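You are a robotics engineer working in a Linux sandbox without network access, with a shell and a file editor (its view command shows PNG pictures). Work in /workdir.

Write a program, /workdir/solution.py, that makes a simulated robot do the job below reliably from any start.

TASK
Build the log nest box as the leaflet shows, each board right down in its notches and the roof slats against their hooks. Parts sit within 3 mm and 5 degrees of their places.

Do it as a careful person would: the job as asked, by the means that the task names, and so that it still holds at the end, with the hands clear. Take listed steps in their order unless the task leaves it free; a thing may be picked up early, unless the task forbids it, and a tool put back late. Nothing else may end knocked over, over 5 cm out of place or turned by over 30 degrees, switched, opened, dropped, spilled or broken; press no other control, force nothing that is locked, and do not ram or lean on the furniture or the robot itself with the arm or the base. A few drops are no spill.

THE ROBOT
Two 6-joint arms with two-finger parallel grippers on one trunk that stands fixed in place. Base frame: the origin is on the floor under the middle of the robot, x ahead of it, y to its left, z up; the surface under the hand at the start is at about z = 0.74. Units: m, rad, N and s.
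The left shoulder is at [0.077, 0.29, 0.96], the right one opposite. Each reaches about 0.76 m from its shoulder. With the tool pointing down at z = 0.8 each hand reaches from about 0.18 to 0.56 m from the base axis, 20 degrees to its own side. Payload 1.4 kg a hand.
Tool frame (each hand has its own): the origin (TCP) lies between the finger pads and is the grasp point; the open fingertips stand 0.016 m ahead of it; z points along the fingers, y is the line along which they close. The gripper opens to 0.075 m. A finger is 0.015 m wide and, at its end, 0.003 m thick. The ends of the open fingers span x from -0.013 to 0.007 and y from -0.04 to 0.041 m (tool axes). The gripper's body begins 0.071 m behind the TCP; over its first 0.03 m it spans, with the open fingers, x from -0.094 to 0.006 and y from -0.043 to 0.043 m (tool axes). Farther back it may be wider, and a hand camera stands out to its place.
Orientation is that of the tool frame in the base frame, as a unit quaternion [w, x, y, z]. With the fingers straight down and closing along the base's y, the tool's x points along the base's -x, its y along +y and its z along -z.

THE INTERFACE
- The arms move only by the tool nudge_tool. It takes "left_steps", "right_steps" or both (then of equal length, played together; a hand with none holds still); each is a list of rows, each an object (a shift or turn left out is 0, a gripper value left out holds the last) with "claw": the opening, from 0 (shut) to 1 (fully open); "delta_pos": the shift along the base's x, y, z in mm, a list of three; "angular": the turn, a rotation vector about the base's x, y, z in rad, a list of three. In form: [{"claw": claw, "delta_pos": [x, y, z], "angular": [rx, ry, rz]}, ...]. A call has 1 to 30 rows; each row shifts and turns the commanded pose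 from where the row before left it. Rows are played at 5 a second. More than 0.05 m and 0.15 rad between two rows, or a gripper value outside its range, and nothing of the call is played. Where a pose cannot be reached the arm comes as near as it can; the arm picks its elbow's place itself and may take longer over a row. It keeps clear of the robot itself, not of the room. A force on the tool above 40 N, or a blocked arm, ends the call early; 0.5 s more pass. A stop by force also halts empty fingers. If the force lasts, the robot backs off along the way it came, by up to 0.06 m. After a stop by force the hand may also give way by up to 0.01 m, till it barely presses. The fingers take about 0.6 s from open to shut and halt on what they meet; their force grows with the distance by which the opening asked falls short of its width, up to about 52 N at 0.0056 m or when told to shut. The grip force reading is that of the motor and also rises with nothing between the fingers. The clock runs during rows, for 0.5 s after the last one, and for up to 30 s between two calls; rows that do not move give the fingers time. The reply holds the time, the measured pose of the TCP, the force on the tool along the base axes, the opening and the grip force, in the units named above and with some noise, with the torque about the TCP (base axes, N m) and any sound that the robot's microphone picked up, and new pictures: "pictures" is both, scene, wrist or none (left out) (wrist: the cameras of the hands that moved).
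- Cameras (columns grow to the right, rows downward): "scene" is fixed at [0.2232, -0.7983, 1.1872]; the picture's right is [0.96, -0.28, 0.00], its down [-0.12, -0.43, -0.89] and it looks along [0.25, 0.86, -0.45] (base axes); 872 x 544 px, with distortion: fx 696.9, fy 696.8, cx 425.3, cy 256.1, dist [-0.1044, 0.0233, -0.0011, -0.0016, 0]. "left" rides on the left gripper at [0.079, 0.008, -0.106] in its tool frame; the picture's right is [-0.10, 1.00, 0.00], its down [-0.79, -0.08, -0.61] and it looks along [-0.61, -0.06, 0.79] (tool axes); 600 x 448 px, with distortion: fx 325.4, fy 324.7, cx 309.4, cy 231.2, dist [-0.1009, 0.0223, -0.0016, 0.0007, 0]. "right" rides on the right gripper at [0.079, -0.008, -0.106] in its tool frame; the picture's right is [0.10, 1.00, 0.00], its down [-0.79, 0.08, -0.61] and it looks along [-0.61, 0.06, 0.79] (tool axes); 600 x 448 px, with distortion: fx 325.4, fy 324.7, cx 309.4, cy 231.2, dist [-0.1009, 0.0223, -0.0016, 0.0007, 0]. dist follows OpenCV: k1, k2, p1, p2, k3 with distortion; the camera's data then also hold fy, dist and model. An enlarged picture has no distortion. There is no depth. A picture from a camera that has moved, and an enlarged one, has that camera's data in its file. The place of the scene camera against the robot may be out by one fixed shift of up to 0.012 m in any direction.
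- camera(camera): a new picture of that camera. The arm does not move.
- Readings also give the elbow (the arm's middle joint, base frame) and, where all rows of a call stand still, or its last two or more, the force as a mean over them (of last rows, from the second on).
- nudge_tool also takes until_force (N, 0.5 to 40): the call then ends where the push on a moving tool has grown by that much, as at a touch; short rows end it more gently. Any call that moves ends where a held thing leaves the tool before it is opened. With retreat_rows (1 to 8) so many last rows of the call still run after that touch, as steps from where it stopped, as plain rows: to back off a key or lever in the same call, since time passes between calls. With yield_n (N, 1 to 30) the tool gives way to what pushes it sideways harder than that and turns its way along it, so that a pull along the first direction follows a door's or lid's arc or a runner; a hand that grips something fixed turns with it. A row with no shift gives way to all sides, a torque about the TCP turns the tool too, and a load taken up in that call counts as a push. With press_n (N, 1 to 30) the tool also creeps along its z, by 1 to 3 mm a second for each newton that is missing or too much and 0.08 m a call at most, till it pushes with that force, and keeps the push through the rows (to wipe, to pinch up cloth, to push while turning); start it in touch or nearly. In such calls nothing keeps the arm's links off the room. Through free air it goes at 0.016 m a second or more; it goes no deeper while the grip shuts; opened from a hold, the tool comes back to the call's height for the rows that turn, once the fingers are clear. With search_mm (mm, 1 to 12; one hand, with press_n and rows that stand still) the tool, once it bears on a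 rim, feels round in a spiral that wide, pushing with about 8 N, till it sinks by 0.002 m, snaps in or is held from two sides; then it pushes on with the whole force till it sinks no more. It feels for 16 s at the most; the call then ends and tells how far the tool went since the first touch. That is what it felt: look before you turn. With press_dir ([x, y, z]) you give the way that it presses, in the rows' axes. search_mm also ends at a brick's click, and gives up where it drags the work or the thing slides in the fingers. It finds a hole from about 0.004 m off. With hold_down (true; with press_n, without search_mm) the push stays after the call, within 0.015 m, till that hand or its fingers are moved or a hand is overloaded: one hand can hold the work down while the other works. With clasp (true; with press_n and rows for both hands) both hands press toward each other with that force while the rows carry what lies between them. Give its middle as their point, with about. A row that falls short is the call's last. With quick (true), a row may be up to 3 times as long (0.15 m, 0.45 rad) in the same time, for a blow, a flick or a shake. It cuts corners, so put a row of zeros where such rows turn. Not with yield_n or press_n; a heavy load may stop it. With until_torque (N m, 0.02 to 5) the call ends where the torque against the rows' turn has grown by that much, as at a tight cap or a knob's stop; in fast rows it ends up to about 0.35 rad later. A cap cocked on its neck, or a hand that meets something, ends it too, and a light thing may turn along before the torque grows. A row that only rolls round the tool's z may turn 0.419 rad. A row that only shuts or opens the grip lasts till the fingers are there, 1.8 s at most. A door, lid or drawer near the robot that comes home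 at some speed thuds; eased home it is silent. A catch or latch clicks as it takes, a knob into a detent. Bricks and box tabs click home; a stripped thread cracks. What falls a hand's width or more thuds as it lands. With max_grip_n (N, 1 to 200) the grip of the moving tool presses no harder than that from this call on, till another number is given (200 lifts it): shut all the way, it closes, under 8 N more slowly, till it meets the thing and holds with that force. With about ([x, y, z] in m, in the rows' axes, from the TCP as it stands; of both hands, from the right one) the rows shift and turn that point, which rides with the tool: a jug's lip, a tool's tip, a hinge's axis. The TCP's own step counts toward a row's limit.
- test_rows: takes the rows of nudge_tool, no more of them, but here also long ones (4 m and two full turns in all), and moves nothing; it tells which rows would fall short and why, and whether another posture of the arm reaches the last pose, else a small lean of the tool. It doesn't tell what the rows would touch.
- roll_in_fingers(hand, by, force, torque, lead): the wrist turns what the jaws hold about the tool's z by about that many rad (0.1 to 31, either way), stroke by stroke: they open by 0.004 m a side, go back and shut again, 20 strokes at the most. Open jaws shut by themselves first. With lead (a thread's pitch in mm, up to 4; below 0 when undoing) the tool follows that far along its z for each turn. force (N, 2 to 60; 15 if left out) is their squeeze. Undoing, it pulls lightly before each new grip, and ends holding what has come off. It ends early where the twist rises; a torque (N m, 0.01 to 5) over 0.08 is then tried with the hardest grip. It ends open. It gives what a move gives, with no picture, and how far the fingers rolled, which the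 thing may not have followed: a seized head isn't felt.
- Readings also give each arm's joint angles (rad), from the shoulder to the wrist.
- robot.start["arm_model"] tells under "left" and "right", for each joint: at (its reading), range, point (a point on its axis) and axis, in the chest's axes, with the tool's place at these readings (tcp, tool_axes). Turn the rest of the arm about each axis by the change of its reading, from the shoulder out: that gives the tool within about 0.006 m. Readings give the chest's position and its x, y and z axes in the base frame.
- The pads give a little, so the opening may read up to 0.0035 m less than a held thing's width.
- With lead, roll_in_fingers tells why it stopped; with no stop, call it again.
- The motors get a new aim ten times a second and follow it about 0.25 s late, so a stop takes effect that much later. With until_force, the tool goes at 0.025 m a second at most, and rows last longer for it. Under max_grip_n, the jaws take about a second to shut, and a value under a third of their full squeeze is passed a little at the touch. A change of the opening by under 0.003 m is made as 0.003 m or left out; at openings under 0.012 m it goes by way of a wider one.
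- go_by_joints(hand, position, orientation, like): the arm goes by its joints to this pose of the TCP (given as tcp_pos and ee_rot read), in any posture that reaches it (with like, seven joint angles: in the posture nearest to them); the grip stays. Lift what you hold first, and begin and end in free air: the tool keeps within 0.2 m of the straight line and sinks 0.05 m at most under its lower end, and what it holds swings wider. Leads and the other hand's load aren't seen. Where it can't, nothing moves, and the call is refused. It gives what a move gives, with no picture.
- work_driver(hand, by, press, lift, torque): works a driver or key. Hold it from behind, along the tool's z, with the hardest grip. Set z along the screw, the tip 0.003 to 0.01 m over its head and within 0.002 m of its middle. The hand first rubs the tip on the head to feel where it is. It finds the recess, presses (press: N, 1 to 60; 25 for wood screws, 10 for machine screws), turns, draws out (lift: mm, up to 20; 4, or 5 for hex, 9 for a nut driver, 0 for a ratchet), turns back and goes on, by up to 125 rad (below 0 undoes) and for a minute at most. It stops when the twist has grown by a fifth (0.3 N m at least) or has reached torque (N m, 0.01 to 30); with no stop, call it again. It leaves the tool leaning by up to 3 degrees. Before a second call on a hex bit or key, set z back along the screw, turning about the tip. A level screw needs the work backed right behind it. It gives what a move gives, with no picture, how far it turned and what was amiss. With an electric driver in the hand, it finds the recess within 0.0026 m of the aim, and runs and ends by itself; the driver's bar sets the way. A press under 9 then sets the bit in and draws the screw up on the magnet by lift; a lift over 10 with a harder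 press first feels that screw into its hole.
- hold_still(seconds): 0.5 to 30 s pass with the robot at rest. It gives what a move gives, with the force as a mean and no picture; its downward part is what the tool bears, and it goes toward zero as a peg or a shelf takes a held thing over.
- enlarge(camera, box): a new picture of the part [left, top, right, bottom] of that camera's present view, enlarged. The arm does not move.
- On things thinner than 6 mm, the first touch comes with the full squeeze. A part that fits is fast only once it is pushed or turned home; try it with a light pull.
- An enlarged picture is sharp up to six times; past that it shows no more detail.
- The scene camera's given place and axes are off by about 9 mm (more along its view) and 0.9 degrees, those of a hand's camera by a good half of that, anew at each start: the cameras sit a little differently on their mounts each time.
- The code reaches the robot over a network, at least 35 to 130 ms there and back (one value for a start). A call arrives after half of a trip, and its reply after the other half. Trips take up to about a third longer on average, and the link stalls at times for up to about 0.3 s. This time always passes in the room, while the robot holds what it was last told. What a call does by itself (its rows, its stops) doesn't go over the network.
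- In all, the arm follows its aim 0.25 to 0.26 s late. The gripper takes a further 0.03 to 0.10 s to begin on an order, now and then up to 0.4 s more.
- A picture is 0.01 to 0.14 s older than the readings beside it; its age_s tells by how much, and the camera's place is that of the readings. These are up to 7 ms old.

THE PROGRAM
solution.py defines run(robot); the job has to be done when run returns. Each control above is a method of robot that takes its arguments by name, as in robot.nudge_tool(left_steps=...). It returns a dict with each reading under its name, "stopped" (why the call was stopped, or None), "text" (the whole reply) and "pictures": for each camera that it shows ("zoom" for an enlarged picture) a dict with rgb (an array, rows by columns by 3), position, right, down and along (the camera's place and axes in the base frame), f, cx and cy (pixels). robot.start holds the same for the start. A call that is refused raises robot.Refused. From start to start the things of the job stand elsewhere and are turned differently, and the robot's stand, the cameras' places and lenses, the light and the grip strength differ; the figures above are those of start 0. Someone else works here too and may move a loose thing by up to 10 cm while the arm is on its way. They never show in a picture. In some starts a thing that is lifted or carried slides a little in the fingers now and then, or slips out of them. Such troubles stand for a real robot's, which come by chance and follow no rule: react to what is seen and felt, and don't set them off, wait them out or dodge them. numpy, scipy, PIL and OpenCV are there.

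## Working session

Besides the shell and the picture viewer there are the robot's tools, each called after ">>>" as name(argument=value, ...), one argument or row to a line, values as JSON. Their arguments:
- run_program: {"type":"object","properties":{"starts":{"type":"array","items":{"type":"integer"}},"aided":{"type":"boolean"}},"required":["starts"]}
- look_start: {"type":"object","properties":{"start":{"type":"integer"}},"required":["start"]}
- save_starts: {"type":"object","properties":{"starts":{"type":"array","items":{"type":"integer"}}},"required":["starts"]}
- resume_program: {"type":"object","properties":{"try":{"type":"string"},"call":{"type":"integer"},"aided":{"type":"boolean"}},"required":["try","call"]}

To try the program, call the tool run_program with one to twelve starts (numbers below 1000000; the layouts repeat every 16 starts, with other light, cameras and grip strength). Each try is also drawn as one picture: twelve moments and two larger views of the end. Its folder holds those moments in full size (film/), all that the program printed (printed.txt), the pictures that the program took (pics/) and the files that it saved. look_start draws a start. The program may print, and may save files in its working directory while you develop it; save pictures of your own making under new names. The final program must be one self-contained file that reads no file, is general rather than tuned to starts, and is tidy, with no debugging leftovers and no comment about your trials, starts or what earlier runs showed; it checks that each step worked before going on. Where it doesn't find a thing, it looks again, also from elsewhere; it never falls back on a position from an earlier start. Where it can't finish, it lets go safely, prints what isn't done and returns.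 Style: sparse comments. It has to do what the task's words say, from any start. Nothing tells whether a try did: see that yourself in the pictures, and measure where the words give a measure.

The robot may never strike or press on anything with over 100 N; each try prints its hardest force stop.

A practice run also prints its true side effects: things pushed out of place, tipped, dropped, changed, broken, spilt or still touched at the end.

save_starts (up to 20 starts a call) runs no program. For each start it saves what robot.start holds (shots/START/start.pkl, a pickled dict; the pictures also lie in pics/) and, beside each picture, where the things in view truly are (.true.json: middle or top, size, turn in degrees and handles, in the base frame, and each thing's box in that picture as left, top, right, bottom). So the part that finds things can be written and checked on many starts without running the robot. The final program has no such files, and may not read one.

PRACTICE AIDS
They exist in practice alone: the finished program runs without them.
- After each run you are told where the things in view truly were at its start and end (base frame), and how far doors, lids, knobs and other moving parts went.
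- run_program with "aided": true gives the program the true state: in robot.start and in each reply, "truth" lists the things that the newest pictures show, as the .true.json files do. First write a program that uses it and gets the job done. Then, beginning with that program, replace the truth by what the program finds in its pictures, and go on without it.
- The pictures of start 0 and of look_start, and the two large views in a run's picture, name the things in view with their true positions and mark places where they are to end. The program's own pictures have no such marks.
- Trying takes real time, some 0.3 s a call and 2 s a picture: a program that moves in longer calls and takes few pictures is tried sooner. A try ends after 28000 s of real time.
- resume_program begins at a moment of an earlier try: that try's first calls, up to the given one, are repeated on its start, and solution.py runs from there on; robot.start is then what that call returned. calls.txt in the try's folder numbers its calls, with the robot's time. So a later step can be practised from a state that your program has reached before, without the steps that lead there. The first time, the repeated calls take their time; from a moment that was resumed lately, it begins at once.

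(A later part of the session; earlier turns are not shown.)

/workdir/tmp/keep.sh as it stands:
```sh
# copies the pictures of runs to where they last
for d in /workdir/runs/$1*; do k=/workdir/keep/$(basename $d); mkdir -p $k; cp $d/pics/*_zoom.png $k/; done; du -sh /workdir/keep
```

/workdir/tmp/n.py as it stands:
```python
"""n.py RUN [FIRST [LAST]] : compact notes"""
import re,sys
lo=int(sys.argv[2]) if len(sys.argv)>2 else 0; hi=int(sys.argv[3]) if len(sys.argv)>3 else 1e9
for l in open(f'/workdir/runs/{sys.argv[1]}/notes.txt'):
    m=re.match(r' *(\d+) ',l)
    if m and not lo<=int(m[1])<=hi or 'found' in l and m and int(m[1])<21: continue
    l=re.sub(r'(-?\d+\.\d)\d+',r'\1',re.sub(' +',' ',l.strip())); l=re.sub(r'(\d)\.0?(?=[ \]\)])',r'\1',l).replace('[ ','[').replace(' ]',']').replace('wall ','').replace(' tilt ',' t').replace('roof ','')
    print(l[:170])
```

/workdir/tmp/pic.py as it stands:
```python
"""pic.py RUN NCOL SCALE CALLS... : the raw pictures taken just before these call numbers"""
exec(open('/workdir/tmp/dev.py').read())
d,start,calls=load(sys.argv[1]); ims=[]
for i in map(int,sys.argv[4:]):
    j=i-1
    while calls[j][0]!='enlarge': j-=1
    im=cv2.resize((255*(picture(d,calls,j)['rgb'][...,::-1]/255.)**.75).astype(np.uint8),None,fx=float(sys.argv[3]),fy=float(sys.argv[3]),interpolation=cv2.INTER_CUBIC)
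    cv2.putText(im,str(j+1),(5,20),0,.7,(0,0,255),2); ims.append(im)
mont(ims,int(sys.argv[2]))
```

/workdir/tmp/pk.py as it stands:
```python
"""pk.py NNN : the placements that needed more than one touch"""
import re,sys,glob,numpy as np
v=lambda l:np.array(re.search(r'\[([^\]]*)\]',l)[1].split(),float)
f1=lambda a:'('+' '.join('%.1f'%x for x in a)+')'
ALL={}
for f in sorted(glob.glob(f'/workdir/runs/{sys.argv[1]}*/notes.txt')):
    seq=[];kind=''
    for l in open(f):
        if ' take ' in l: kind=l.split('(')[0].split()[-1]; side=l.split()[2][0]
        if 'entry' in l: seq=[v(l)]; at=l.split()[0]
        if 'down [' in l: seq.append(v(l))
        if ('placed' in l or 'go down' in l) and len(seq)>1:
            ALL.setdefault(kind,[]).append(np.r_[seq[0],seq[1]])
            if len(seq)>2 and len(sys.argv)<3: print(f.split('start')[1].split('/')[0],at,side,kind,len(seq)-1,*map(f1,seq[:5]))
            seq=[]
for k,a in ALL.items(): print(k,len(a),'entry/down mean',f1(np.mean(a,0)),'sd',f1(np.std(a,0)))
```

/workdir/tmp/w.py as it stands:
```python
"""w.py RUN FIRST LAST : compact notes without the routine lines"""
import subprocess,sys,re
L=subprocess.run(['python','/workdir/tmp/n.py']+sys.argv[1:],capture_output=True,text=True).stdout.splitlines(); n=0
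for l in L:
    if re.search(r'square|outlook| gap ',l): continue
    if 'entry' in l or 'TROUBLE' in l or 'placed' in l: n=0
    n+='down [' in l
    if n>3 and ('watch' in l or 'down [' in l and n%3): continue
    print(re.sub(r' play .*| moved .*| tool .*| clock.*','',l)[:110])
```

>>> run_program(
  starts=[46,47,43,38,48,49,50,51,52,53,54,55],
  aided=true,
)

```text
start 46: the program ran to its end; ended at 671 s after 512 calls; force stops 1, the hardest at 40 N; side effects: none; picture: runs/028_start46/film.png
truly, at the start (base frame, m): nest box floor middle [0.485, 0.046, 0.767], turned -89.0 degrees; notched wall board middle [0.362, 0.22, 0.77], turned 1.0 degrees; notched wall board middle [0.534, 0.222, 0.77], turned 1.0 degrees; notched wall board middle [0.362, 0.265, 0.77], turned 1.0 degrees; notched wall board middle [0.534, 0.267, 0.77], turned 1.0 degrees; notched wall board middle [0.362, 0.31, 0.77], turned 1.0 degrees; notched wall board middle [0.534, 0.312, 0.77], turned 1.0 degrees; notched wall board middle [0.361, 0.355, 0.77], turned 1.0 degrees; notched wall board middle [0.533, 0.357, 0.77], turned 1.0 degrees; notched wall board middle [0.361, 0.4, 0.77], turned 1.0 degrees; notched wall board middle [0.533, 0.402, 0.77], turned 1.0 degrees; entrance gable middle [0.369, -0.3, 0.781], turned 1.0 degrees; plain gable middle [0.537, -0.298, 0.781], turned 1.0 degrees; green roof slat middle [0.367, -0.13, 0.757], turned -89.0 degrees; green roof slat middle [0.537, -0.128, 0.757], turned -89.0 degrees; green roof slat middle [0.368, -0.21, 0.757], turned -89.0 degrees
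truly, at the end (base frame, m): nest box floor middle [0.485, 0.046, 0.767], turned -89.0 degrees; notched wall board middle [0.485, 0.098, 0.785], turned 0.0 degrees; notched wall board middle [0.486, -0.006, 0.785], turned 0.0 degrees; notched wall board middle [0.537, 0.046, 0.805], turned -89.0 degrees; notched wall board middle [0.433, 0.045, 0.805], turned -89.0 degrees; notched wall board middle [0.485, -0.006, 0.825], turned 0.0 degrees; notched wall board middle [0.484, 0.098, 0.825], turned 0.0 degrees; notched wall board middle [0.536, 0.046, 0.845], turned -89.0 degrees; notched wall board middle [0.432, 0.045, 0.845], turned -89.0 degrees; notched wall board middle [0.485, -0.006, 0.864], turned 1.0 degrees; notched wall board middle [0.484, 0.098, 0.864], turned 1.0 degrees; entrance gable middle [0.537, 0.046, 0.896], turned 91.0 degrees; plain gable middle [0.433, 0.045, 0.896], turned 91.0 degrees; green roof slat middle [0.483, 0.104, 0.895], turned -89.0 degrees; green roof slat middle [0.486, -0.013, 0.895], turned -89.0 degrees; green roof slat middle [0.484, 0.072, 0.917], turned 91.0 degrees
The nest box is built.
calls 512, real 1618 s, in calls 1380 s

start 47: the program ran to its end; ended at 760 s after 520 calls; force stops 0; side effects: none; picture: runs/028_start47/film.png
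truly, at the start (base frame, m): nest box floor middle [0.462, 0.015, 0.767], turned 100.0 degrees; notched wall board middle [0.331, 0.167, 0.77], turned 15.0 degrees; notched wall board middle [0.497, 0.211, 0.77], turned 15.0 degrees; notched wall board middle [0.32, 0.211, 0.77], turned 15.0 degrees; notched wall board middle [0.486, 0.255, 0.77], turned 15.0 degrees; notched wall board middle [0.308, 0.254, 0.77], turned 15.0 degrees; notched wall board middle [0.474, 0.298, 0.77], turned 15.0 degrees; notched wall board middle [0.297, 0.298, 0.77], turned 15.0 degrees; notched wall board middle [0.463, 0.342, 0.77], turned 15.0 degrees; notched wall board middle [0.285, 0.341, 0.77], turned 15.0 degrees; notched wall board middle [0.451, 0.385, 0.77], turned 15.0 degrees; entrance gable middle [0.466, -0.335, 0.781], turned 15.0 degrees; plain gable middle [0.629, -0.292, 0.781], turned 15.0 degrees; green roof slat middle [0.422, -0.171, 0.757], turned -75.0 degrees; green roof slat middle [0.586, -0.127, 0.757], turned -75.0 degrees; green roof slat middle [0.442, -0.248, 0.757], turned -75.0 degrees
truly, at the end (base frame, m): nest box floor middle [0.463, 0.014, 0.767], turned 100.0 degrees; notched wall board middle [0.454, 0.065, 0.785], turned 10.0 degrees; notched wall board middle [0.473, -0.037, 0.785], turned 10.0 degrees; notched wall board middle [0.413, 0.003, 0.845], turned -79.0 degrees; notched wall board middle [0.515, 0.023, 0.805], turned -80.0 degrees; notched wall board middle [0.413, 0.004, 0.805], turned -80.0 degrees; notched wall board middle [0.473, -0.038, 0.825], turned 10.0 degrees; notched wall board middle [0.454, 0.064, 0.864], turned 10.0 degrees; notched wall board middle [0.515, 0.022, 0.845], turned -79.0 degrees; notched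 wall board middle [0.454, 0.064, 0.825], turned 10.0 degrees; notched wall board middle [0.473, -0.038, 0.864], turned 11.0 degrees; entrance gable middle [0.515, 0.022, 0.896], turned 101.0 degrees; plain gable middle [0.412, 0.003, 0.896], turned 101.0 degrees; green roof slat middle [0.473, -0.044, 0.895], turned -79.0 degrees; green roof slat middle [0.453, 0.07, 0.895], turned 101.0 degrees; green roof slat middle [0.469, -0.014, 0.917], turned -79.0 degrees
The nest box is built.
calls 520, real 1845 s, in calls 1601 s

start 43: the program ran to its end; ended at 759 s after 529 calls; force stops 0; side effects: none; picture: runs/028_start43/film.png
truly, at the start (base frame, m): nest box floor middle [0.476, -0.09, 0.767], turned -121.0 degrees; notched wall board middle [0.391, 0.119, 0.77], turned -7.0 degrees; notched wall board middle [0.562, 0.098, 0.77], turned -7.0 degrees; notched wall board middle [0.397, 0.164, 0.77], turned -7.0 degrees; notched wall board middle [0.568, 0.143, 0.77], turned -7.0 degrees; notched wall board middle [0.402, 0.209, 0.77], turned -7.0 degrees; notched wall board middle [0.573, 0.188, 0.77], turned -7.0 degrees; notched wall board middle [0.408, 0.253, 0.77], turned -7.0 degrees; notched wall board middle [0.578, 0.233, 0.77], turned -7.0 degrees; notched wall board middle [0.413, 0.298, 0.77], turned -7.0 degrees; notched wall board middle [0.584, 0.277, 0.77], turned -7.0 degrees; entrance gable middle [0.331, -0.397, 0.781], turned -7.0 degrees; plain gable middle [0.498, -0.417, 0.781], turned -7.0 degrees; green roof slat middle [0.35, -0.228, 0.757], turned -97.0 degrees; green roof slat middle [0.519, -0.249, 0.757], turned -97.0 degrees; green roof slat middle [0.341, -0.308, 0.757], turned -97.0 degrees
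truly, at the end (base frame, m): nest box floor middle [0.476, -0.091, 0.767], turned -121.0 degrees; notched wall board middle [0.521, -0.117, 0.805], turned 59.0 degrees; notched wall board middle [0.503, -0.046, 0.785], turned -31.0 degrees; notched wall board middle [0.522, -0.118, 0.845], turned 59.0 degrees; notched wall board middle [0.45, -0.135, 0.785], turned -31.0 degrees; notched wall board middle [0.432, -0.064, 0.805], turned -121.0 degrees; notched wall board middle [0.504, -0.046, 0.825], turned -31.0 degrees; notched wall board middle [0.433, -0.064, 0.845], turned -121.0 degrees; notched wall board middle [0.45, -0.135, 0.825], turned -31.0 degrees; notched wall board middle [0.45, -0.136, 0.864], turned -31.0 degrees; notched wall board middle [0.504, -0.046, 0.864], turned -31.0 degrees; entrance gable middle [0.432, -0.064, 0.896], turned 59.0 degrees; plain gable middle [0.522, -0.118, 0.896], turned 59.0 degrees; green roof slat middle [0.447, -0.141, 0.895], turned -121.0 degrees; green roof slat middle [0.506, -0.041, 0.895], turned 59.0 degrees; green roof slat middle [0.49, -0.067, 0.917], turned -121.0 degrees
The nest box is built.
calls 529, real 1809 s, in calls 1544 s

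start 38: the program ran to its end; ended at 835 s after 598 calls; force stops 0; side effects: none; picture: runs/028_start38/film.png
truly, at the start (base frame, m): nest box floor middle [0.46, -0.041, 0.767], turned -48.0 degrees; notched wall board middle [0.356, 0.166, 0.77], turned -7.0 degrees; notched wall board middle [0.527, 0.144, 0.77], turned -7.0 degrees; notched wall board middle [0.362, 0.211, 0.77], turned -7.0 degrees; notched wall board middle [0.533, 0.189, 0.77], turned -7.0 degrees; notched wall board middle [0.368, 0.256, 0.77], turned -7.0 degrees; notched wall board middle [0.538, 0.233, 0.77], turned -7.0 degrees; notched wall board middle [0.374, 0.3, 0.77], turned -7.0 degrees; notched wall board middle [0.544, 0.278, 0.77], turned -7.0 degrees; notched wall board middle [0.38, 0.345, 0.77], turned -7.0 degrees; notched wall board middle [0.55, 0.323, 0.77], turned -7.0 degrees; entrance gable middle [0.29, -0.349, 0.781], turned -7.0 degrees; plain gable middle [0.457, -0.371, 0.781], turned -7.0 degrees; green roof slat middle [0.311, -0.181, 0.757], turned -97.0 degrees; green roof slat middle [0.48, -0.203, 0.757], turned -97.0 degrees; green roof slat middle [0.301, -0.26, 0.757], turned -97.0 degrees
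truly, at the end (base frame, m): nest box floor middle [0.443, 0.007, 0.767], turned -90.0 degrees; notched wall board middle [0.443, 0.058, 0.785], turned 0.0 degrees; notched wall board middle [0.443, -0.046, 0.785], turned 0.0 degrees; notched wall board middle [0.391, 0.006, 0.805], turned -90.0 degrees; notched wall board middle [0.495, 0.006, 0.805], turned -90.0 degrees; notched wall board middle [0.443, -0.046, 0.825], turned 0.0 degrees; notched wall board middle [0.443, 0.058, 0.825], turned 0.0 degrees; notched wall board middle [0.391, 0.006, 0.845], turned -90.0 degrees; notched wall board middle [0.495, 0.005, 0.845], turned -90.0 degrees; notched wall board middle [0.443, 0.058, 0.864], turned 0.0 degrees; notched wall board middle [0.443, -0.046, 0.864], turned 0.0 degrees; entrance gable middle [0.495, 0.006, 0.896], turned -90.0 degrees; plain gable middle [0.39, 0.006, 0.896], turned 90.0 degrees; green roof slat middle [0.443, 0.064, 0.895], turned -90.0 degrees; green roof slat middle [0.442, -0.052, 0.895], turned -90.0 degrees; green roof slat middle [0.443, 0.033, 0.917], turned -90.0 degrees
the ridge or the house is not where it should be
the ridge would not go down
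The nest box is built.
calls 598, real 2121 s, in calls 1837 s

start 48: the program ran to its end; ended at 497 s after 377 calls; force stops 0; side effects: none; picture: runs/028_start48/film.png
truly, at the start (base frame, m): nest box floor middle [0.393, 0.032, 0.767], turned -26.0 degrees; notched wall board middle [0.27, 0.191, 0.77], turned 0.0 degrees; notched wall board middle [0.442, 0.19, 0.77], turned 0.0 degrees; notched wall board middle [0.27, 0.236, 0.77], turned 0.0 degrees; notched wall board middle [0.442, 0.235, 0.77], turned 0.0 degrees; notched wall board middle [0.27, 0.281, 0.77], turned 0.0 degrees; notched wall board middle [0.442, 0.28, 0.77], turned 0.0 degrees; notched wall board middle [0.27, 0.326, 0.77], turned 0.0 degrees; notched wall board middle [0.442, 0.325, 0.77], turned 0.0 degrees; notched wall board middle [0.27, 0.371, 0.77], turned 0.0 degrees; notched wall board middle [0.442, 0.37, 0.77], turned 0.0 degrees; entrance gable middle [0.272, -0.329, 0.781], turned 0.0 degrees; plain gable middle [0.44, -0.33, 0.781], turned 0.0 degrees; green roof slat middle [0.271, -0.159, 0.757], turned -90.0 degrees; green roof slat middle [0.441, -0.16, 0.757], turned -90.0 degrees; green roof slat middle [0.271, -0.239, 0.757], turned -90.0 degrees
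truly, at the end (base frame, m): nest box floor middle [0.38, 0.011, 0.767], turned -98.0 degrees; notched wall board middle [0.387, 0.063, 0.785], turned -8.0 degrees; notched wall board middle [0.373, -0.04, 0.785], turned -8.0 degrees; notched wall board middle [0.328, 0.018, 0.805], turned -98.0 degrees; notched wall board middle [0.431, 0.004, 0.805], turned -98.0 degrees; notched wall board middle [0.387, 0.063, 0.825], turned -8.0 degrees; notched wall board middle [0.373, -0.04, 0.825], turned -7.0 degrees; notched wall board middle [0.328, 0.018, 0.845], turned -97.0 degrees; notched wall board middle [0.431, 0.005, 0.845], turned -97.0 degrees; notched wall board middle [0.386, 0.063, 0.865], turned -7.0 degrees; notched wall board middle [0.373, -0.041, 0.865], turned -7.0 degrees; entrance gable middle [0.328, 0.017, 0.896], turned 83.0 degrees; plain gable middle [0.431, 0.004, 0.896], turned 83.0 degrees; green roof slat middle [0.387, 0.068, 0.895], turned 83.0 degrees; green roof slat middle [0.441, -0.158, 0.757], turned -92.0 degrees; green roof slat middle [0.271, -0.239, 0.757], turned -90.0 degrees
the fingers missed the roof slat
the roof slat is not where it was
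no roof slat can be brought to its place
no roof slat can be brought to its place
no roof slat can be brought to its place
no roof slat can be brought to its place
no roof slat can be brought to its place
no roof slat can be brought to its place
no roof slat can be brought to its place
no roof slat can be brought to its place
no roof slat can be brought to its place
no roof slat can be brought to its place
no roof slat can be brought to its place
Not in place: 3 roof slat, 1 ridge
calls 377, real 1174 s, in calls 968 s

start 49: the program ran to its end; ended at 696 s after 521 calls; force stops 0; side effects: none; picture: runs/028_start49/film.png
truly, at the start (base frame, m): nest box floor middle [0.432, -0.012, 0.767], turned -87.0 degrees; notched wall board middle [0.302, 0.156, 0.77], turned 3.0 degrees; notched wall board middle [0.587, 0.104, 0.752], turned 76.0 degrees; notched wall board middle [0.299, 0.201, 0.77], turned 3.0 degrees; notched wall board middle [0.471, 0.21, 0.77], turned 3.0 degrees; notched wall board middle [0.297, 0.246, 0.77], turned 3.0 degrees; notched wall board middle [0.469, 0.255, 0.77], turned 3.0 degrees; notched wall board middle [0.295, 0.291, 0.77], turned 3.0 degrees; notched wall board middle [0.466, 0.3, 0.77], turned 3.0 degrees; notched wall board middle [0.292, 0.336, 0.77], turned 3.0 degrees; notched wall board middle [0.464, 0.345, 0.77], turned 3.0 degrees; entrance gable middle [0.331, -0.363, 0.781], turned 3.0 degrees; plain gable middle [0.499, -0.354, 0.781], turned 3.0 degrees; green roof slat middle [0.321, -0.193, 0.757], turned -87.0 degrees; green roof slat middle [0.491, -0.184, 0.757], turned -87.0 degrees; green roof slat middle [0.325, -0.273, 0.757], turned -87.0 degrees
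truly, at the end (base frame, m): nest box floor middle [0.405, 0.004, 0.767], turned -91.0 degrees; notched wall board middle [0.406, 0.056, 0.785], turned -1.0 degrees; notched wall board middle [0.404, -0.048, 0.785], turned -1.0 degrees; notched wall board middle [0.353, 0.005, 0.805], turned -91.0 degrees; notched wall board middle [0.457, 0.003, 0.805], turned -91.0 degrees; notched wall board middle [0.406, 0.056, 0.825], turned -1.0 degrees; notched wall board middle [0.404, -0.048, 0.825], turned -1.0 degrees; notched wall board middle [0.353, 0.005, 0.845], turned -91.0 degrees; notched wall board middle [0.457, 0.003, 0.845], turned -91.0 degrees; notched wall board middle [0.406, 0.056, 0.864], turned -1.0 degrees; notched wall board middle [0.404, -0.048, 0.864], turned -1.0 degrees; entrance gable middle [0.457, 0.003, 0.896], turned 89.0 degrees; plain gable middle [0.353, 0.005, 0.896], turned 89.0 degrees; green roof slat middle [0.404, 0.062, 0.895], turned 89.0 degrees; green roof slat middle [0.405, -0.054, 0.895], turned -91.0 degrees; green roof slat middle [0.405, -0.023, 0.917], turned -91.0 degrees
a wall board slipped out of the left hand
The nest box is built.
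calls 521, real 1671 s, in calls 1422 s

start 50: the program ran to its end; ended at 790 s after 517 calls; force stops 0; side effects: none; picture: runs/028_start50/film.png
truly, at the start (base frame, m): nest box floor middle [0.418, -0.092, 0.767], turned -169.0 degrees; notched wall board middle [0.311, 0.106, 0.77], turned -8.0 degrees; notched wall board middle [0.482, 0.081, 0.77], turned -8.0 degrees; notched wall board middle [0.318, 0.15, 0.77], turned -8.0 degrees; notched wall board middle [0.488, 0.126, 0.77], turned -8.0 degrees; notched wall board middle [0.324, 0.195, 0.77], turned -8.0 degrees; notched wall board middle [0.495, 0.17, 0.77], turned -8.0 degrees; notched wall board middle [0.331, 0.239, 0.77], turned -8.0 degrees; notched wall board middle [0.501, 0.215, 0.77], turned -8.0 degrees; notched wall board middle [0.337, 0.284, 0.77], turned -8.0 degrees; notched wall board middle [0.508, 0.259, 0.77], turned -8.0 degrees; entrance gable middle [0.238, -0.409, 0.781], turned -8.0 degrees; plain gable middle [0.404, -0.433, 0.781], turned -8.0 degrees; green roof slat middle [0.268, -0.216, 0.757], turned -92.0 degrees; green roof slat middle [0.43, -0.265, 0.757], turned -98.0 degrees; green roof slat middle [0.25, -0.32, 0.757], turned -98.0 degrees
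truly, at the end (base frame, m): nest box floor middle [0.417, -0.063, 0.767], turned 150.0 degrees; notched wall board middle [0.463, -0.089, 0.864], turned -120.0 degrees; notched wall board middle [0.462, -0.09, 0.785], turned 60.0 degrees; notched wall board middle [0.462, -0.09, 0.825], turned -120.0 degrees; notched wall board middle [0.391, -0.108, 0.805], turned -30.0 degrees; notched wall board middle [0.372, -0.037, 0.785], turned 60.0 degrees; notched wall board middle [0.444, -0.019, 0.805], turned -30.0 degrees; notched wall board middle [0.372, -0.037, 0.825], turned 60.0 degrees; notched wall board middle [0.444, -0.019, 0.845], turned -30.0 degrees; notched wall board middle [0.372, -0.038, 0.864], turned -120.0 degrees; notched wall board middle [0.391, -0.109, 0.845], turned -30.0 degrees; entrance gable middle [0.443, -0.019, 0.896], turned 150.0 degrees; plain gable middle [0.391, -0.109, 0.896], turned -30.0 degrees; green roof slat middle [0.394, -0.051, 0.917], turned -30.0 degrees; green roof slat middle [0.468, -0.093, 0.895], turned -30.0 degrees; green roof slat middle [0.367, -0.035, 0.895], turned -30.0 degrees
the ridge would not go down
The nest box is built.
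calls 517, real 1836 s, in calls 1581 s

start 51: the program ran to its end; ended at 663 s after 493 calls; force stops 0; side effects: none; picture: runs/028_start51/film.png
truly, at the start (base frame, m): nest box floor middle [0.39, 0.011, 0.767], turned -92.0 degrees; notched wall board middle [0.257, 0.133, 0.77], turned 2.0 degrees; notched wall board middle [0.541, 0.08, 0.746], turned -85.0 degrees; notched wall board middle [0.255, 0.178, 0.77], turned 2.0 degrees; notched wall board middle [0.427, 0.183, 0.77], turned 2.0 degrees; notched wall board middle [0.254, 0.223, 0.77], turned 2.0 degrees; notched wall board middle [0.426, 0.228, 0.77], turned 2.0 degrees; notched wall board middle [0.253, 0.268, 0.77], turned 2.0 degrees; notched wall board middle [0.425, 0.273, 0.77], turned 2.0 degrees; notched wall board middle [0.252, 0.313, 0.77], turned 2.0 degrees; notched wall board middle [0.424, 0.318, 0.77], turned 2.0 degrees; entrance gable middle [0.273, -0.387, 0.781], turned 2.0 degrees; plain gable middle [0.441, -0.382, 0.781], turned 2.0 degrees; green roof slat middle [0.268, -0.217, 0.757], turned -88.0 degrees; green roof slat middle [0.438, -0.212, 0.757], turned -88.0 degrees; green roof slat middle [0.27, -0.297, 0.757], turned -88.0 degrees
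truly, at the end (base frame, m): nest box floor middle [0.39, 0.011, 0.767], turned -92.0 degrees; notched wall board middle [0.389, -0.041, 0.785], turned 178.0 degrees; notched wall board middle [0.392, 0.063, 0.785], turned 178.0 degrees; notched wall board middle [0.339, 0.012, 0.805], turned -91.0 degrees; notched wall board middle [0.443, 0.01, 0.805], turned -91.0 degrees; notched wall board middle [0.392, 0.063, 0.825], turned -1.0 degrees; notched wall board middle [0.39, -0.041, 0.825], turned -1.0 degrees; notched wall board middle [0.339, 0.012, 0.845], turned -91.0 degrees; notched wall board middle [0.443, 0.009, 0.845], turned -91.0 degrees; notched wall board middle [0.392, 0.062, 0.864], turned -1.0 degrees; notched wall board middle [0.39, -0.042, 0.864], turned -1.0 degrees; entrance gable middle [0.339, 0.012, 0.896], turned 89.0 degrees; plain gable middle [0.443, 0.009, 0.896], turned 89.0 degrees; green roof slat middle [0.393, 0.069, 0.895], turned -91.0 degrees; green roof slat middle [0.388, -0.048, 0.895], turned -91.0 degrees; green roof slat middle [0.392, 0.037, 0.917], turned -91.0 degrees
The nest box is built.
calls 493, real 1600 s, in calls 1352 s

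start 52: the program ran to its end; ended at 763 s after 504 calls; force stops 0; side effects: none; picture: runs/028_start52/film.png
truly, at the start (base frame, m): nest box floor middle [0.434, -0.074, 0.767], turned -99.0 degrees; notched wall board middle [0.341, 0.117, 0.77], turned -9.0 degrees; notched wall board middle [0.511, 0.091, 0.77], turned -9.0 degrees; notched wall board middle [0.347, 0.162, 0.77], turned -9.0 degrees; notched wall board middle [0.517, 0.136, 0.77], turned -9.0 degrees; notched wall board middle [0.354, 0.206, 0.77], turned -9.0 degrees; notched wall board middle [0.524, 0.18, 0.77], turned -9.0 degrees; notched wall board middle [0.361, 0.251, 0.77], turned -9.0 degrees; notched wall board middle [0.531, 0.225, 0.77], turned -9.0 degrees; notched wall board middle [0.368, 0.295, 0.77], turned -9.0 degrees; notched wall board middle [0.538, 0.269, 0.77], turned -9.0 degrees; entrance gable middle [0.265, -0.397, 0.781], turned -9.0 degrees; plain gable middle [0.431, -0.423, 0.781], turned -9.0 degrees; green roof slat middle [0.289, -0.229, 0.757], turned -99.0 degrees; green roof slat middle [0.457, -0.255, 0.757], turned -99.0 degrees; green roof slat middle [0.277, -0.308, 0.757], turned -99.0 degrees
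truly, at the end (base frame, m): nest box floor middle [0.392, -0.088, 0.767], turned 158.0 degrees; notched wall board middle [0.442, -0.108, 0.864], turned 68.0 degrees; notched wall board middle [0.345, -0.068, 0.785], turned -112.0 degrees; notched wall board middle [0.441, -0.108, 0.825], turned -112.0 degrees; notched wall board middle [0.373, -0.137, 0.805], turned -22.0 degrees; notched wall board middle [0.413, -0.04, 0.805], turned -22.0 degrees; notched wall board middle [0.345, -0.069, 0.825], turned -112.0 degrees; notched wall board middle [0.441, -0.108, 0.785], turned -112.0 degrees; notched wall board middle [0.374, -0.137, 0.845], turned -22.0 degrees; notched wall board middle [0.413, -0.04, 0.845], turned -22.0 degrees; notched wall board middle [0.345, -0.069, 0.864], turned -112.0 degrees; entrance gable middle [0.412, -0.04, 0.896], turned -22.0 degrees; plain gable middle [0.374, -0.137, 0.896], turned -22.0 degrees; green roof slat middle [0.339, -0.066, 0.895], turned -21.0 degrees; green roof slat middle [0.448, -0.108, 0.895], turned -21.0 degrees; green roof slat middle [0.369, -0.077, 0.917], turned -21.0 degrees
The nest box is built.
calls 504, real 1746 s, in calls 1475 s

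start 53: the program ran to its end; ended at 599 s after 453 calls; force stops 0; side effects: none; picture: runs/028_start53/film.png
truly, at the start (base frame, m): nest box floor middle [0.413, -0.022, 0.767], turned -160.0 degrees; notched wall board middle [0.316, 0.165, 0.77], turned -3.0 degrees; notched wall board middle [0.488, 0.156, 0.77], turned -3.0 degrees; notched wall board middle [0.318, 0.21, 0.77], turned -3.0 degrees; notched wall board middle [0.49, 0.201, 0.77], turned -3.0 degrees; notched wall board middle [0.321, 0.255, 0.77], turned -3.0 degrees; notched wall board middle [0.492, 0.246, 0.77], turned -3.0 degrees; notched wall board middle [0.323, 0.299, 0.77], turned -3.0 degrees; notched wall board middle [0.495, 0.291, 0.77], turned -3.0 degrees; notched wall board middle [0.325, 0.344, 0.77], turned -3.0 degrees; notched wall board middle [0.497, 0.336, 0.77], turned -3.0 degrees; entrance gable middle [0.293, -0.355, 0.781], turned -3.0 degrees; plain gable middle [0.461, -0.363, 0.781], turned -3.0 degrees; green roof slat middle [0.3, -0.185, 0.757], turned -93.0 degrees; green roof slat middle [0.47, -0.193, 0.757], turned -93.0 degrees; green roof slat middle [0.296, -0.265, 0.757], turned -93.0 degrees
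truly, at the end (base frame, m): nest box floor middle [0.396, -0.053, 0.767], turned -90.0 degrees; notched wall board middle [0.395, -0.001, 0.785], turned 0.0 degrees; notched wall board middle [0.396, -0.105, 0.785], turned 0.0 degrees; notched wall board middle [0.344, -0.054, 0.805], turned -90.0 degrees; notched wall board middle [0.448, -0.053, 0.805], turned -90.0 degrees; notched wall board middle [0.396, -0.002, 0.825], turned 0.0 degrees; notched wall board middle [0.396, -0.106, 0.825], turned 0.0 degrees; notched wall board middle [0.344, -0.054, 0.845], turned -90.0 degrees; notched wall board middle [0.448, -0.053, 0.845], turned -90.0 degrees; notched wall board middle [0.396, -0.001, 0.864], turned 1.0 degrees; notched wall board middle [0.397, -0.105, 0.864], turned 0.0 degrees; entrance gable middle [0.344, -0.054, 0.896], turned 91.0 degrees; plain gable middle [0.448, -0.053, 0.896], turned 91.0 degrees; green roof slat middle [0.396, 0.005, 0.895], turned 91.0 degrees; green roof slat middle [0.396, -0.111, 0.895], turned -89.0 degrees; green roof slat middle [0.395, -0.08, 0.917], turned -89.0 degrees
The nest box is built.
calls 453, real 1469 s, in calls 1218 s

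start 54: the program ran to its end; ended at 622 s after 476 calls; force stops 0; side effects: none; picture: runs/028_start54/film.png
truly, at the start (base frame, m): nest box floor middle [0.46, -0.041, 0.767], turned -48.0 degrees; notched wall board middle [0.356, 0.166, 0.77], turned -7.0 degrees; notched wall board middle [0.527, 0.144, 0.77], turned -7.0 degrees; notched wall board middle [0.362, 0.211, 0.77], turned -7.0 degrees; notched wall board middle [0.533, 0.189, 0.77], turned -7.0 degrees; notched wall board middle [0.368, 0.256, 0.77], turned -7.0 degrees; notched wall board middle [0.538, 0.233, 0.77], turned -7.0 degrees; notched wall board middle [0.374, 0.3, 0.77], turned -7.0 degrees; notched wall board middle [0.544, 0.278, 0.77], turned -7.0 degrees; notched wall board middle [0.38, 0.345, 0.77], turned -7.0 degrees; notched wall board middle [0.55, 0.323, 0.77], turned -7.0 degrees; entrance gable middle [0.29, -0.349, 0.781], turned -7.0 degrees; plain gable middle [0.457, -0.371, 0.781], turned -7.0 degrees; green roof slat middle [0.311, -0.181, 0.757], turned -97.0 degrees; green roof slat middle [0.48, -0.203, 0.757], turned -97.0 degrees; green roof slat middle [0.301, -0.26, 0.757], turned -97.0 degrees
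truly, at the end (base frame, m): nest box floor middle [0.442, 0.007, 0.767], turned -90.0 degrees; notched wall board middle [0.441, 0.058, 0.785], turned 0.0 degrees; notched wall board middle [0.442, -0.046, 0.785], turned 0.0 degrees; notched wall board middle [0.494, 0.006, 0.805], turned -90.0 degrees; notched wall board middle [0.39, 0.006, 0.805], turned -90.0 degrees; notched wall board middle [0.441, 0.058, 0.825], turned 0.0 degrees; notched wall board middle [0.442, -0.046, 0.825], turned 0.0 degrees; notched wall board middle [0.39, 0.006, 0.845], turned -90.0 degrees; notched wall board middle [0.494, 0.006, 0.845], turned -90.0 degrees; notched wall board middle [0.442, 0.058, 0.864], turned 0.0 degrees; notched wall board middle [0.443, -0.046, 0.864], turned 0.0 degrees; entrance gable middle [0.495, 0.006, 0.896], turned -90.0 degrees; plain gable middle [0.391, 0.005, 0.896], turned 90.0 degrees; green roof slat middle [0.442, 0.064, 0.895], turned -90.0 degrees; green roof slat middle [0.443, -0.052, 0.895], turned -90.0 degrees; green roof slat middle [0.443, 0.033, 0.917], turned -90.0 degrees
The nest box is built.
calls 476, real 1498 s, in calls 1265 s

start 55: the program ran to its end; ended at 944 s after 674 calls; force stops 0; side effects: none; picture: runs/028_start55/film.png
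truly, at the start (base frame, m): nest box floor middle [0.414, 0.0, 0.767], turned 91.0 degrees; notched wall board middle [0.299, 0.153, 0.77], turned -2.0 degrees; notched wall board middle [0.471, 0.146, 0.77], turned -2.0 degrees; notched wall board middle [0.301, 0.198, 0.77], turned -2.0 degrees; notched wall board middle [0.473, 0.191, 0.77], turned -2.0 degrees; notched wall board middle [0.303, 0.243, 0.77], turned -2.0 degrees; notched wall board middle [0.475, 0.236, 0.77], turned -2.0 degrees; notched wall board middle [0.305, 0.288, 0.77], turned -2.0 degrees; notched wall board middle [0.476, 0.281, 0.77], turned -2.0 degrees; notched wall board middle [0.306, 0.333, 0.77], turned -2.0 degrees; notched wall board middle [0.478, 0.326, 0.77], turned -2.0 degrees; entrance gable middle [0.282, -0.367, 0.781], turned -2.0 degrees; plain gable middle [0.45, -0.373, 0.781], turned -2.0 degrees; green roof slat middle [0.287, -0.197, 0.757], turned -92.0 degrees; green roof slat middle [0.457, -0.204, 0.757], turned -92.0 degrees; green roof slat middle [0.284, -0.277, 0.757], turned -92.0 degrees
truly, at the end (base frame, m): nest box floor middle [0.423, 0.005, 0.767], turned 93.0 degrees; notched wall board middle [0.372, 0.002, 0.805], turned -87.0 degrees; notched wall board middle [0.421, 0.057, 0.785], turned 3.0 degrees; notched wall board middle [0.421, 0.057, 0.864], turned 3.0 degrees; notched wall board middle [0.427, -0.047, 0.785], turned 3.0 degrees; notched wall board middle [0.421, 0.057, 0.825], turned 4.0 degrees; notched wall board middle [0.476, 0.008, 0.805], turned -87.0 degrees; notched wall board middle [0.372, 0.002, 0.845], turned -86.0 degrees; notched wall board middle [0.427, -0.047, 0.825], turned 4.0 degrees; notched wall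 board middle [0.427, -0.047, 0.864], turned 3.0 degrees; notched wall board middle [0.476, 0.008, 0.845], turned -86.0 degrees; entrance gable middle [0.476, 0.009, 0.896], turned -87.0 degrees; plain gable middle [0.372, 0.003, 0.896], turned 93.0 degrees; green roof slat middle [0.421, 0.033, 0.917], turned 93.0 degrees; green roof slat middle [0.426, -0.053, 0.895], turned -87.0 degrees; green roof slat middle [0.422, 0.064, 0.895], turned -87.0 degrees
the wall board or the house is not where it should be
the wall board or the house is not where it should be
the wall board has moved
the wall board would not go down
a roof slat slipped out of the left hand
The nest box is built.
calls 674, real 2202 s, in calls 1927 s
```

```bash
cd /workdir && sh tmp/keep.sh 028; sed -i 's/square|outlook| gap /square|outlook| gap | line | hover /' tmp/w.py; python tmp/pk.py 028; python tmp/w.py 028_start48 300 360 | grep -v watch | cut -c1-130 | head -40
```

```text
1.8G	/workdir/keep
38 190 l board 2 (-0.2 0.3 33.7) (0.4 -1.2 9.5) (-0.1 0.1 0.6)
38 218 l board 2 (-0.7 0.0 32.1) (-0.6 -0.0 2.1) (0.2 0.4 0.8)
38 271 l board 2 (-1.0 2.0 24.0) (0.9 -0.5 7.6) (-0.9 0.1 2.1)
38 322 r gable 2 (-1.4 -0.5 33.1) (2.1 -0.3 10.5) (-0.2 0.1 0.8)
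38 403 l slat 2 (-0.5 7.0 29.6) (5.1 -3.7 2.9) (1.1 -2.3 0.5)
38 431 r slat 2 (-0.1 4.1 36.9) (4.0 3.4 4.0) (0.6 1.1 0.9)
38 470 l slat 2 (0.4 3.8 33.5) (2.0 -1.8 0.7) (0.5 0.8 0.3)
38 508 r ridge 7 (-0.5 -0.6 28.5) (0.9 0.6 10.1) (0.0 2.0 11.6) (1.2 0.2 7.2) (-0.6 -0.0 9.1)
38 557 l ridge 7 (-2.0 -0.8 29.7) (6.9 -0.1 12.4) (0.8 -0.3 7.4) (1.8 0.0 6.9) (1.1 0.2 7.6)
43 53 l board 3 (-0.6 0.1 30.5) (0.7 0.1 8.8) (0.6 -0.3 9.0) (-0.1 -0.1 0.5)
43 178 r board 2 (1.9 -0.4 38.9) (1.0 -1.3 9.5) (0.3 -0.4 0.8)
43 219 r board 3 (-2.8 0.3 23.1) (0.7 0.1 12.2) (-0.1 -0.1 11.8) (-1.5 -0.2 0.7)
43 252 l board 2 (-1.8 -1.1 29.4) (0.1 0.4 7.2) (0.7 0.1 1.5)
43 285 l board 2 (0.6 1.6 34.7) (0.9 -3.3 10.8) (-0.2 -0.3 1.1)
43 469 l slat 3 (0.7 -2.5 33.3) (1.7 -1.1 4.5) (2.8 -2.2 4.7) (-0.2 -2.2 2.0)
43 502 l ridge 2 (-2.3 -0.7 25.4) (0.9 -2.7 12.3) (0.5 0.3 1.4)
46 102 l board 2 (-0.8 -1.3 27.5) (1.5 0.5 10.4) (-0.4 -0.1 2.2)
46 128 l board 2 (-1.1 -0.5 33.2) (2.2 0.3 6.8) (0.0 -0.1 0.8)
46 377 l slat 2 (-1.1 2.1 32.7) (1.9 -3.0 1.5) (0.4 -2.8 2.2)
46 465 l slat 2 (-0.4 2.7 33.0) (1.9 -1.1 0.9) (0.5 -2.1 0.4)
46 491 l ridge 2 (-2.2 0.5 24.4) (0.5 -1.4 11.4) (0.2 -0.3 1.5)
47 73 l board 2 (1.1 -0.9 33.9) (0.0 1.3 9.5) (-0.2 0.2 0.9)
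47 101 l board 2 (-2.6 0.0 31.1) (2.0 -0.1 10.1) (-0.8 0.2 0.4)
47 244 l board 3 (-1.0 0.2 28.3) (-0.0 -0.8 7.4) (1.6 -1.1 8.3) (0.2 -0.2 0.7)
47 290 l gable 2 (-1.1 -0.5 33.7) (1.4 2.5 10.8) (0.6 0.3 0.9)
47 370 l slat 2 (-0.5 -0.5 32.5) (3.2 1.3 1.0) (1.7 -0.8 0.2)
47 434 l slat 2 (-0.3 -0.4 32.3) (2.0 0.2 1.2) (0.9 0.0 -0.0)
47 460 r slat 2 (0.7 0.6 34.5) (0.2 5.0 3.3) (1.4 3.0 2.9)
47 500 l ridge 2 (-3.7 3.0 24.0) (0.8 0.9 11.5) (0.3 0.2 1.6)
48 247 l board 2 (-0.7 0.2 30.6) (2.3 0.5 9.8) (0.2 -0.1 0.2)
48 276 r gable 2 (0.7 -1.3 34.4) (2.2 -0.4 11.2) (0.2 0.1 0.8)
48 302 r gable 2 (-2.4 1.3 27.6) (1.6 -0.3 9.4) (0.2 -0.1 0.7)
48 328 l slat 2 (2.7 2.5 34.4) (1.7 -1.9 1.0) (1.4 -0.9 0.6)
49 82 r board 2 (-1.2 1.8 34.0) (3.0 -0.4 10.6) (-0.5 0.1 0.8)
49 200 l board 2 (-0.9 1.8 34.0) (2.3 -0.1 10.2) (0.2 0.1 0.6)
49 308 r gable 2 (0.4 0.5 34.3) (1.4 -0.3 10.1) (-0.5 -0.1 0.9)
49 360 r slat 3 (0.2 3.4 34.5) (2.0 1.8 0.6) (1.8 2.4 0.3) (2.1 0.4 0.4)
49 494 l ridge 4 (0.6 -0.6 30.7) (0.1 -0.5 11.7) (0.2 0.8 11.8) (-1.3 0.3 8.8) (-0.3 -0.2 1.7)
50 130 l board 2 (-0.1 -0.3 34.4) (-0.1 -0.4 8.1) (0.1 0.3 0.6)
50 155 l board 2 (0.2 0.4 35.0) (2.1 -0.3 10.3) (0.0 -0.3 0.5)
50 463 r ridge 7 (-1.9 0.3 27.8) (-0.2 1.2 11.3) (2.0 0.4 19.4) (-0.3 -2.7 11.3) (-0.3 -2.1 11.3)
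51 186 l board 3 (-1.3 0.4 33.7) (2.6 0.1 10.6) (2.1 0.3 10.5) (-0.5 0.3 0.9)
51 290 r gable 2 (1.1 1.6 29.1) (-2.2 -0.3 11.5) (-0.5 0.3 1.2)
51 378 l slat 2 (-2.3 -0.1 30.9) (2.8 -1.1 0.3) (1.4 -0.8 0.1)
51 464 l ridge 4 (-0.2 1.0 29.7) (0.4 0.6 9.9) (0.1 -1.5 11.4) (-0.6 0.2 10.6) (-0.2 0.2 1.5)
52 85 l board 2 (-0.8 -1.0 32.4) (1.9 1.5 19.9) (0.3 -0.1 0.3)
52 212 l board 2 (0.9 0.9 35.0) (1.1 0.0 9.9) (-0.3 0.3 0.7)
52 471 r ridge 3 (-1.5 1.4 30.4) (2.2 -1.3 10.9) (4.0 -0.0 14.1) (1.1 0.5 2.0)
53 111 l board 2 (-0.2 0.7 33.0) (2.5 0.2 10.3) (-0.1 0.2 0.4)
53 181 l board 3 (-2.0 0.9 30.4) (3.8 -0.2 10.4) (2.5 0.4 10.4) (0.3 0.3 0.5)
53 430 l ridge 2 (0.1 1.3 30.0) (1.9 -1.7 12.9) (0.6 0.3 1.0)
54 91 l board 2 (-0.9 -0.6 32.7) (2.2 0.3 10.5) (-0.1 -0.1 0.7)
54 115 l board 2 (-0.5 1.3 34.9) (2.4 0.5 10.5) (0.0 0.4 0.8)
54 188 l board 2 (1.3 -1.1 33.9) (1.8 0.4 10.4) (-0.2 0.2 0.7)
54 215 l board 2 (-0.2 0.7 32.3) (2.0 0.1 10.0) (0.1 -0.2 0.6)
54 389 r slat 2 (1.2 1.2 35.1) (2.5 0.7 1.7) (0.9 2.7 1.2)
54 455 r ridge 2 (-1.3 -1.2 31.6) (1.1 -0.5 10.0) (0.0 0.0 1.4)
55 143 r board 7 (1.0 -0.2 30.9) (-26.7 -0.2 10.7) (-6.2 -0.3 11.1) (-1.2 -0.2 10.4) (-0.1 -0.2 10.5)
55 215 l board 2 (0.0 1.1 33.8) (2.2 0.3 9.9) (0.1 -0.1 -0.0)
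55 241 l board 3 (-3.1 0.3 30.7) (2.1 0.6 10.3) (2.0 0.6 10.2) (0.3 0.0 0.7)
55 272 l board 2 (-1.2 0.8 31.3) (0.4 -1.4 9.9) (0.1 0.4 0.4)
55 299 l board 2 (1.2 -1.0 34.3) (0.4 -1.8 9.7) (-0.5 -0.2 0.8)
55 350 l board 2 (1.0 -3.9 23.7) (0.0 1.5 8.2) (0.0 0.2 1.2)
55 512 r slat 2 (-0.5 1.6 34.3) (4.3 0.7 3.5) (0.1 3.2 0.5)
55 614 r slat 2 (0.8 5.0 36.1) (2.9 1.5 0.9) (0.9 1.3 0.9)
55 644 l ridge 4 (-1.4 0.6 28.0) (1.0 0.1 10.4) (-0.3 0.5 11.5) (-0.2 0.2 11.4) (-0.1 -0.1 1.3)
board 121 entry/down mean (-0.2 0.4 32.4 0.2 -0.1 3.1) sd (1.0 1.1 2.6 2.6 0.5 4.3)
gable 24 entry/down mean (-0.0 0.7 31.4 0.2 0.0 3.4) sd (1.1 1.5 2.9 1.0 0.6 4.2)
slat 45 entry/down mean (0.0 1.1 33.6 1.3 -0.0 1.2) sd (2.2 2.7 2.9 1.2 2.0 1.0)
ridge 13 entry/down mean (-1.3 0.4 28.7 1.2 -0.4 10.5) sd (1.1 1.1 2.6 1.8 1.1 2.7)
302 entry True [-2.3 1.3 27.5]
306 down [1.5 -0.3 9.4] [-0.6 0.3 -0.1]
310 down [0.2 -0 0.6] [-0 0.1 0.2]
314 placed [-0.1 0.2 0.9] [0.4 0 0.2] 0 (380 13.3 749.5 | -97.5 t0.1)
314 choose slat 6 0.2
317 take left slat (271.3 -158.6 754.3 | 0.3 t0.1)
328 entry True [2.7 2.4 34.3]
335 down [1.7 -1.8 1] [0.1 -0.1 -0.4]
339 down [1.3 -0.9 0.6] [0 -0.1 0.2]
343 placed [0.8 1.2 0.3] [-0 0.1 0.3] 0 (379.6 13.4 749.5 | -97.2 t0.1)
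343 choose slat 6 0.0
345 take right slat (442.1 -237.9 754.2 | 0.3 t0.1)
351 TROUBLE the fingers missed the slat
351 choose slat 6 1.4
353 refind slat (437.3 -235.1 748.2 | -0.3 t2.8) 6.4 51.8
353 lost slat (442 -237.9 754.2 | 0.3 t0.1)
353 found slat (432.8 -196.4 754 | -1.6 t0.1) 35.3 0
353 take right slat (442 -237.9 754.2 | 0.3 t0.1)
353 TROUBLE the slat is not where it was
353 inspect [432.7 -196.4 754] right (439.5 -233.8 868.7 | 96.7 t16.2)
356 TROUBLE no slat can be brought to its place
356 inspect [271.8 -238.8 754.1] right (299.2 -255.6 867.4 | 149.4 t13.1)
358 TROUBLE no slat can be brought to its place
358 inspect [441.6 -157.7 754.3] right (460.1 -188.7 868.3 | 116.4 t15.2)
360 TROUBLE no slat can be brought to its place
360 inspect [432.5 -195.6 753.9] right (455.4 -231.5 870.1 | 110.1 t18.6)
```

```bash
cd /workdir && python tmp/n.py 028_start48 345 352 | cut -c1-150; python tmp/pic.py 028_start48 3 0.8 345 353 356; python tmp/n.py 028_start54 89 119 | grep -E "line|down|entry|take" | cut -c1-100
```

```text
345 take right slat (442.1 -237.9 754.2 | 0.3 t0.1) tool (425.8 -237.9 769.4 | -179.7 t10) moved [0 -0 -0]
349 gap 0 [3.4 -1 9.5] [0.3 0.1 -0]
351 TROUBLE the fingers missed the slat
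351 choose slat 6 1.4
91 entry True [-0.9 -0.6 32.7]
92 line [0.4 0.4 -6.1] [0.2 0.1 0]
95 down [2.2 0.2 10.4] [0.5 -0 -0] play [0.1 0.2]
99 down [-0.1 -0.1 0.6] [0 -0 0] play [-0.3 0.3]
105 take left board (374.7 211.4 769.8 | 172.3 t0.1) tool (355.8 213.9 783.5 | 172.3 t20) moved [0 0
115 entry True [-0.5 1.3 34.8]
116 line [0.4 -0.8 -3.2] [-0.1 -0.4 0.2]
117 line [0.7 0.4 -1.9] [-0 -0.4 0]
118 line [0.6 0.5 -0] [0 0 0]
119 line [0.7 0.4 0] [0 0 0]
```

View /workdir/tmp/a.png

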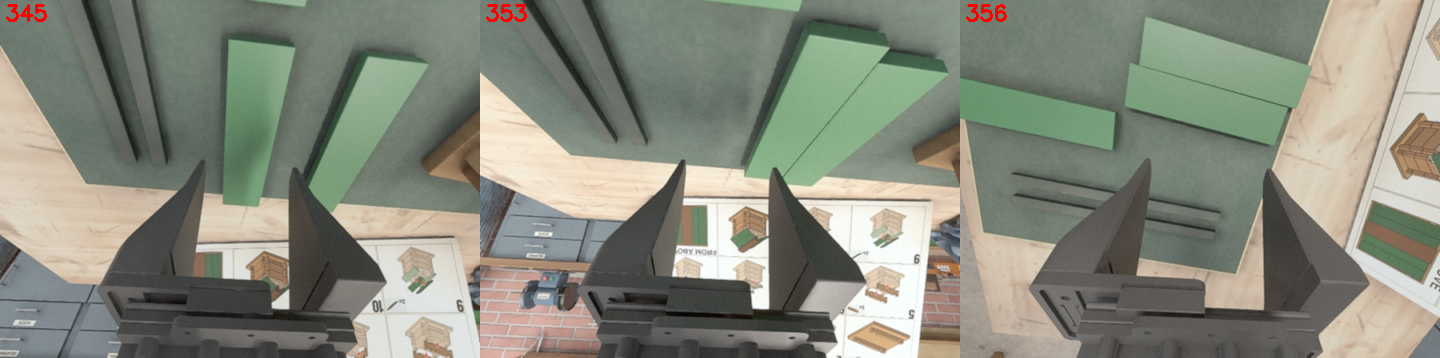

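```bash
cd /workdir && for r in runs/02[2-8]*; do if grep -q slipped $r/notes.txt; then echo "== $r"; python tmp/n.py $(basename $r) | grep -E "STOPPED|slipped|lost|found|take" | grep -B2 -A2 slipped | grep -v -E "slipped|^--|STOPPED" | cut -c1-75; fi; done
```

```text
== runs/022_start23
285 lost slat (453.4 -286.9 794.4 | -1.9 t0.6)
287 found slat (441.5 -284.4 754 | 178.3 t0) 49.1 0
289 take right slat (442.4 -285.2 754 | 178.2 t0.1) tool (426.1 -284.7 768.
== runs/026_start40
197 lost gable (426 116.5 899.5 | 9.9 t1.5)
233 found gable (346 441 750 | 13.1 t0) 16.1 0
235 lost gable (346 441.1 750 | 13.1 t0)
== runs/026_start43
151 lost board (416.7 253.9 813.3 | -6.5 t0)
153 found board (407.8 255.9 769.8 | 173.3 t0) 41.6 0
155 take left board (407.7 255.8 769.8 | 173.3 t0.1) tool (345.4 263.2 779.
468 lost slat (354.3 -308.1 797.5 | -6.7 t0.7)
470 found slat (348.1 -307.8 754 | -7.5 t0) 49.3 0
472 take right slat (348.9 -307.9 754 | -7.4 t0) tool (332.7 -305.8 768.5 |
== runs/026_start44
270 lost slat (475.8 -291.9 793.7 | -11.9 t0.6)
272 found slat (468.9 -290.6 754 | -9.2 t0) 46.6 0
274 take right slat (469.1 -290.7 754.1 | -9.2 t0) tool (453 -288.1 768.6 |
377 lost ridge (309 -77.3 794.8 | 78.2 t0.6)
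379 found ridge (308.4 -86 750.1 | -101.6 t0) 24.9 0
381 take right ridge (308.7 -85.3 750.1 | -101.6 t0.1) tool (304.9 -103.9 7
385 lost ridge (304.2 -87.8 789.5 | 78 t0.9)
387 found ridge (307.1 -88.5 750 | 78.5 t0) 26.6 0
389 take right ridge (307.2 -88.2 750 | 78.4 t0.1) tool (303.4 -106.8 790.1
== runs/027_start43
367 lost slat (353.8 -307.6 795.9 | -6.5 t0.4)
370 found slat (350.5 -307.8 754 | -5.8 t0) 49.8 0
372 take right slat (350.8 -307.9 754 | -5.8 t0.1) tool (334.5 -306.2 768.5
== runs/028_start49
245 lost board (467.9 348.8 810.6 | 3.8 t0.7)
248 found board (461.8 347.9 769.8 | 3.4 t0) 38.6 0
250 take left board (462.7 347.9 769.8 | 3.5 t0) tool (443.7 346.8 783.6 | 
== runs/028_start55
571 lost slat (286.4 -196.5 792.7 | 177.5 t0.5)
575 found slat (287.7 -194.8 754 | -2.5 t0) 38.5 0
579 take left slat (287.8 -194.8 754 | -2.5 t0) tool (298.5 -195.3 768.6 | grep: runs/024_start38/notes.txt: No such file or directory
```

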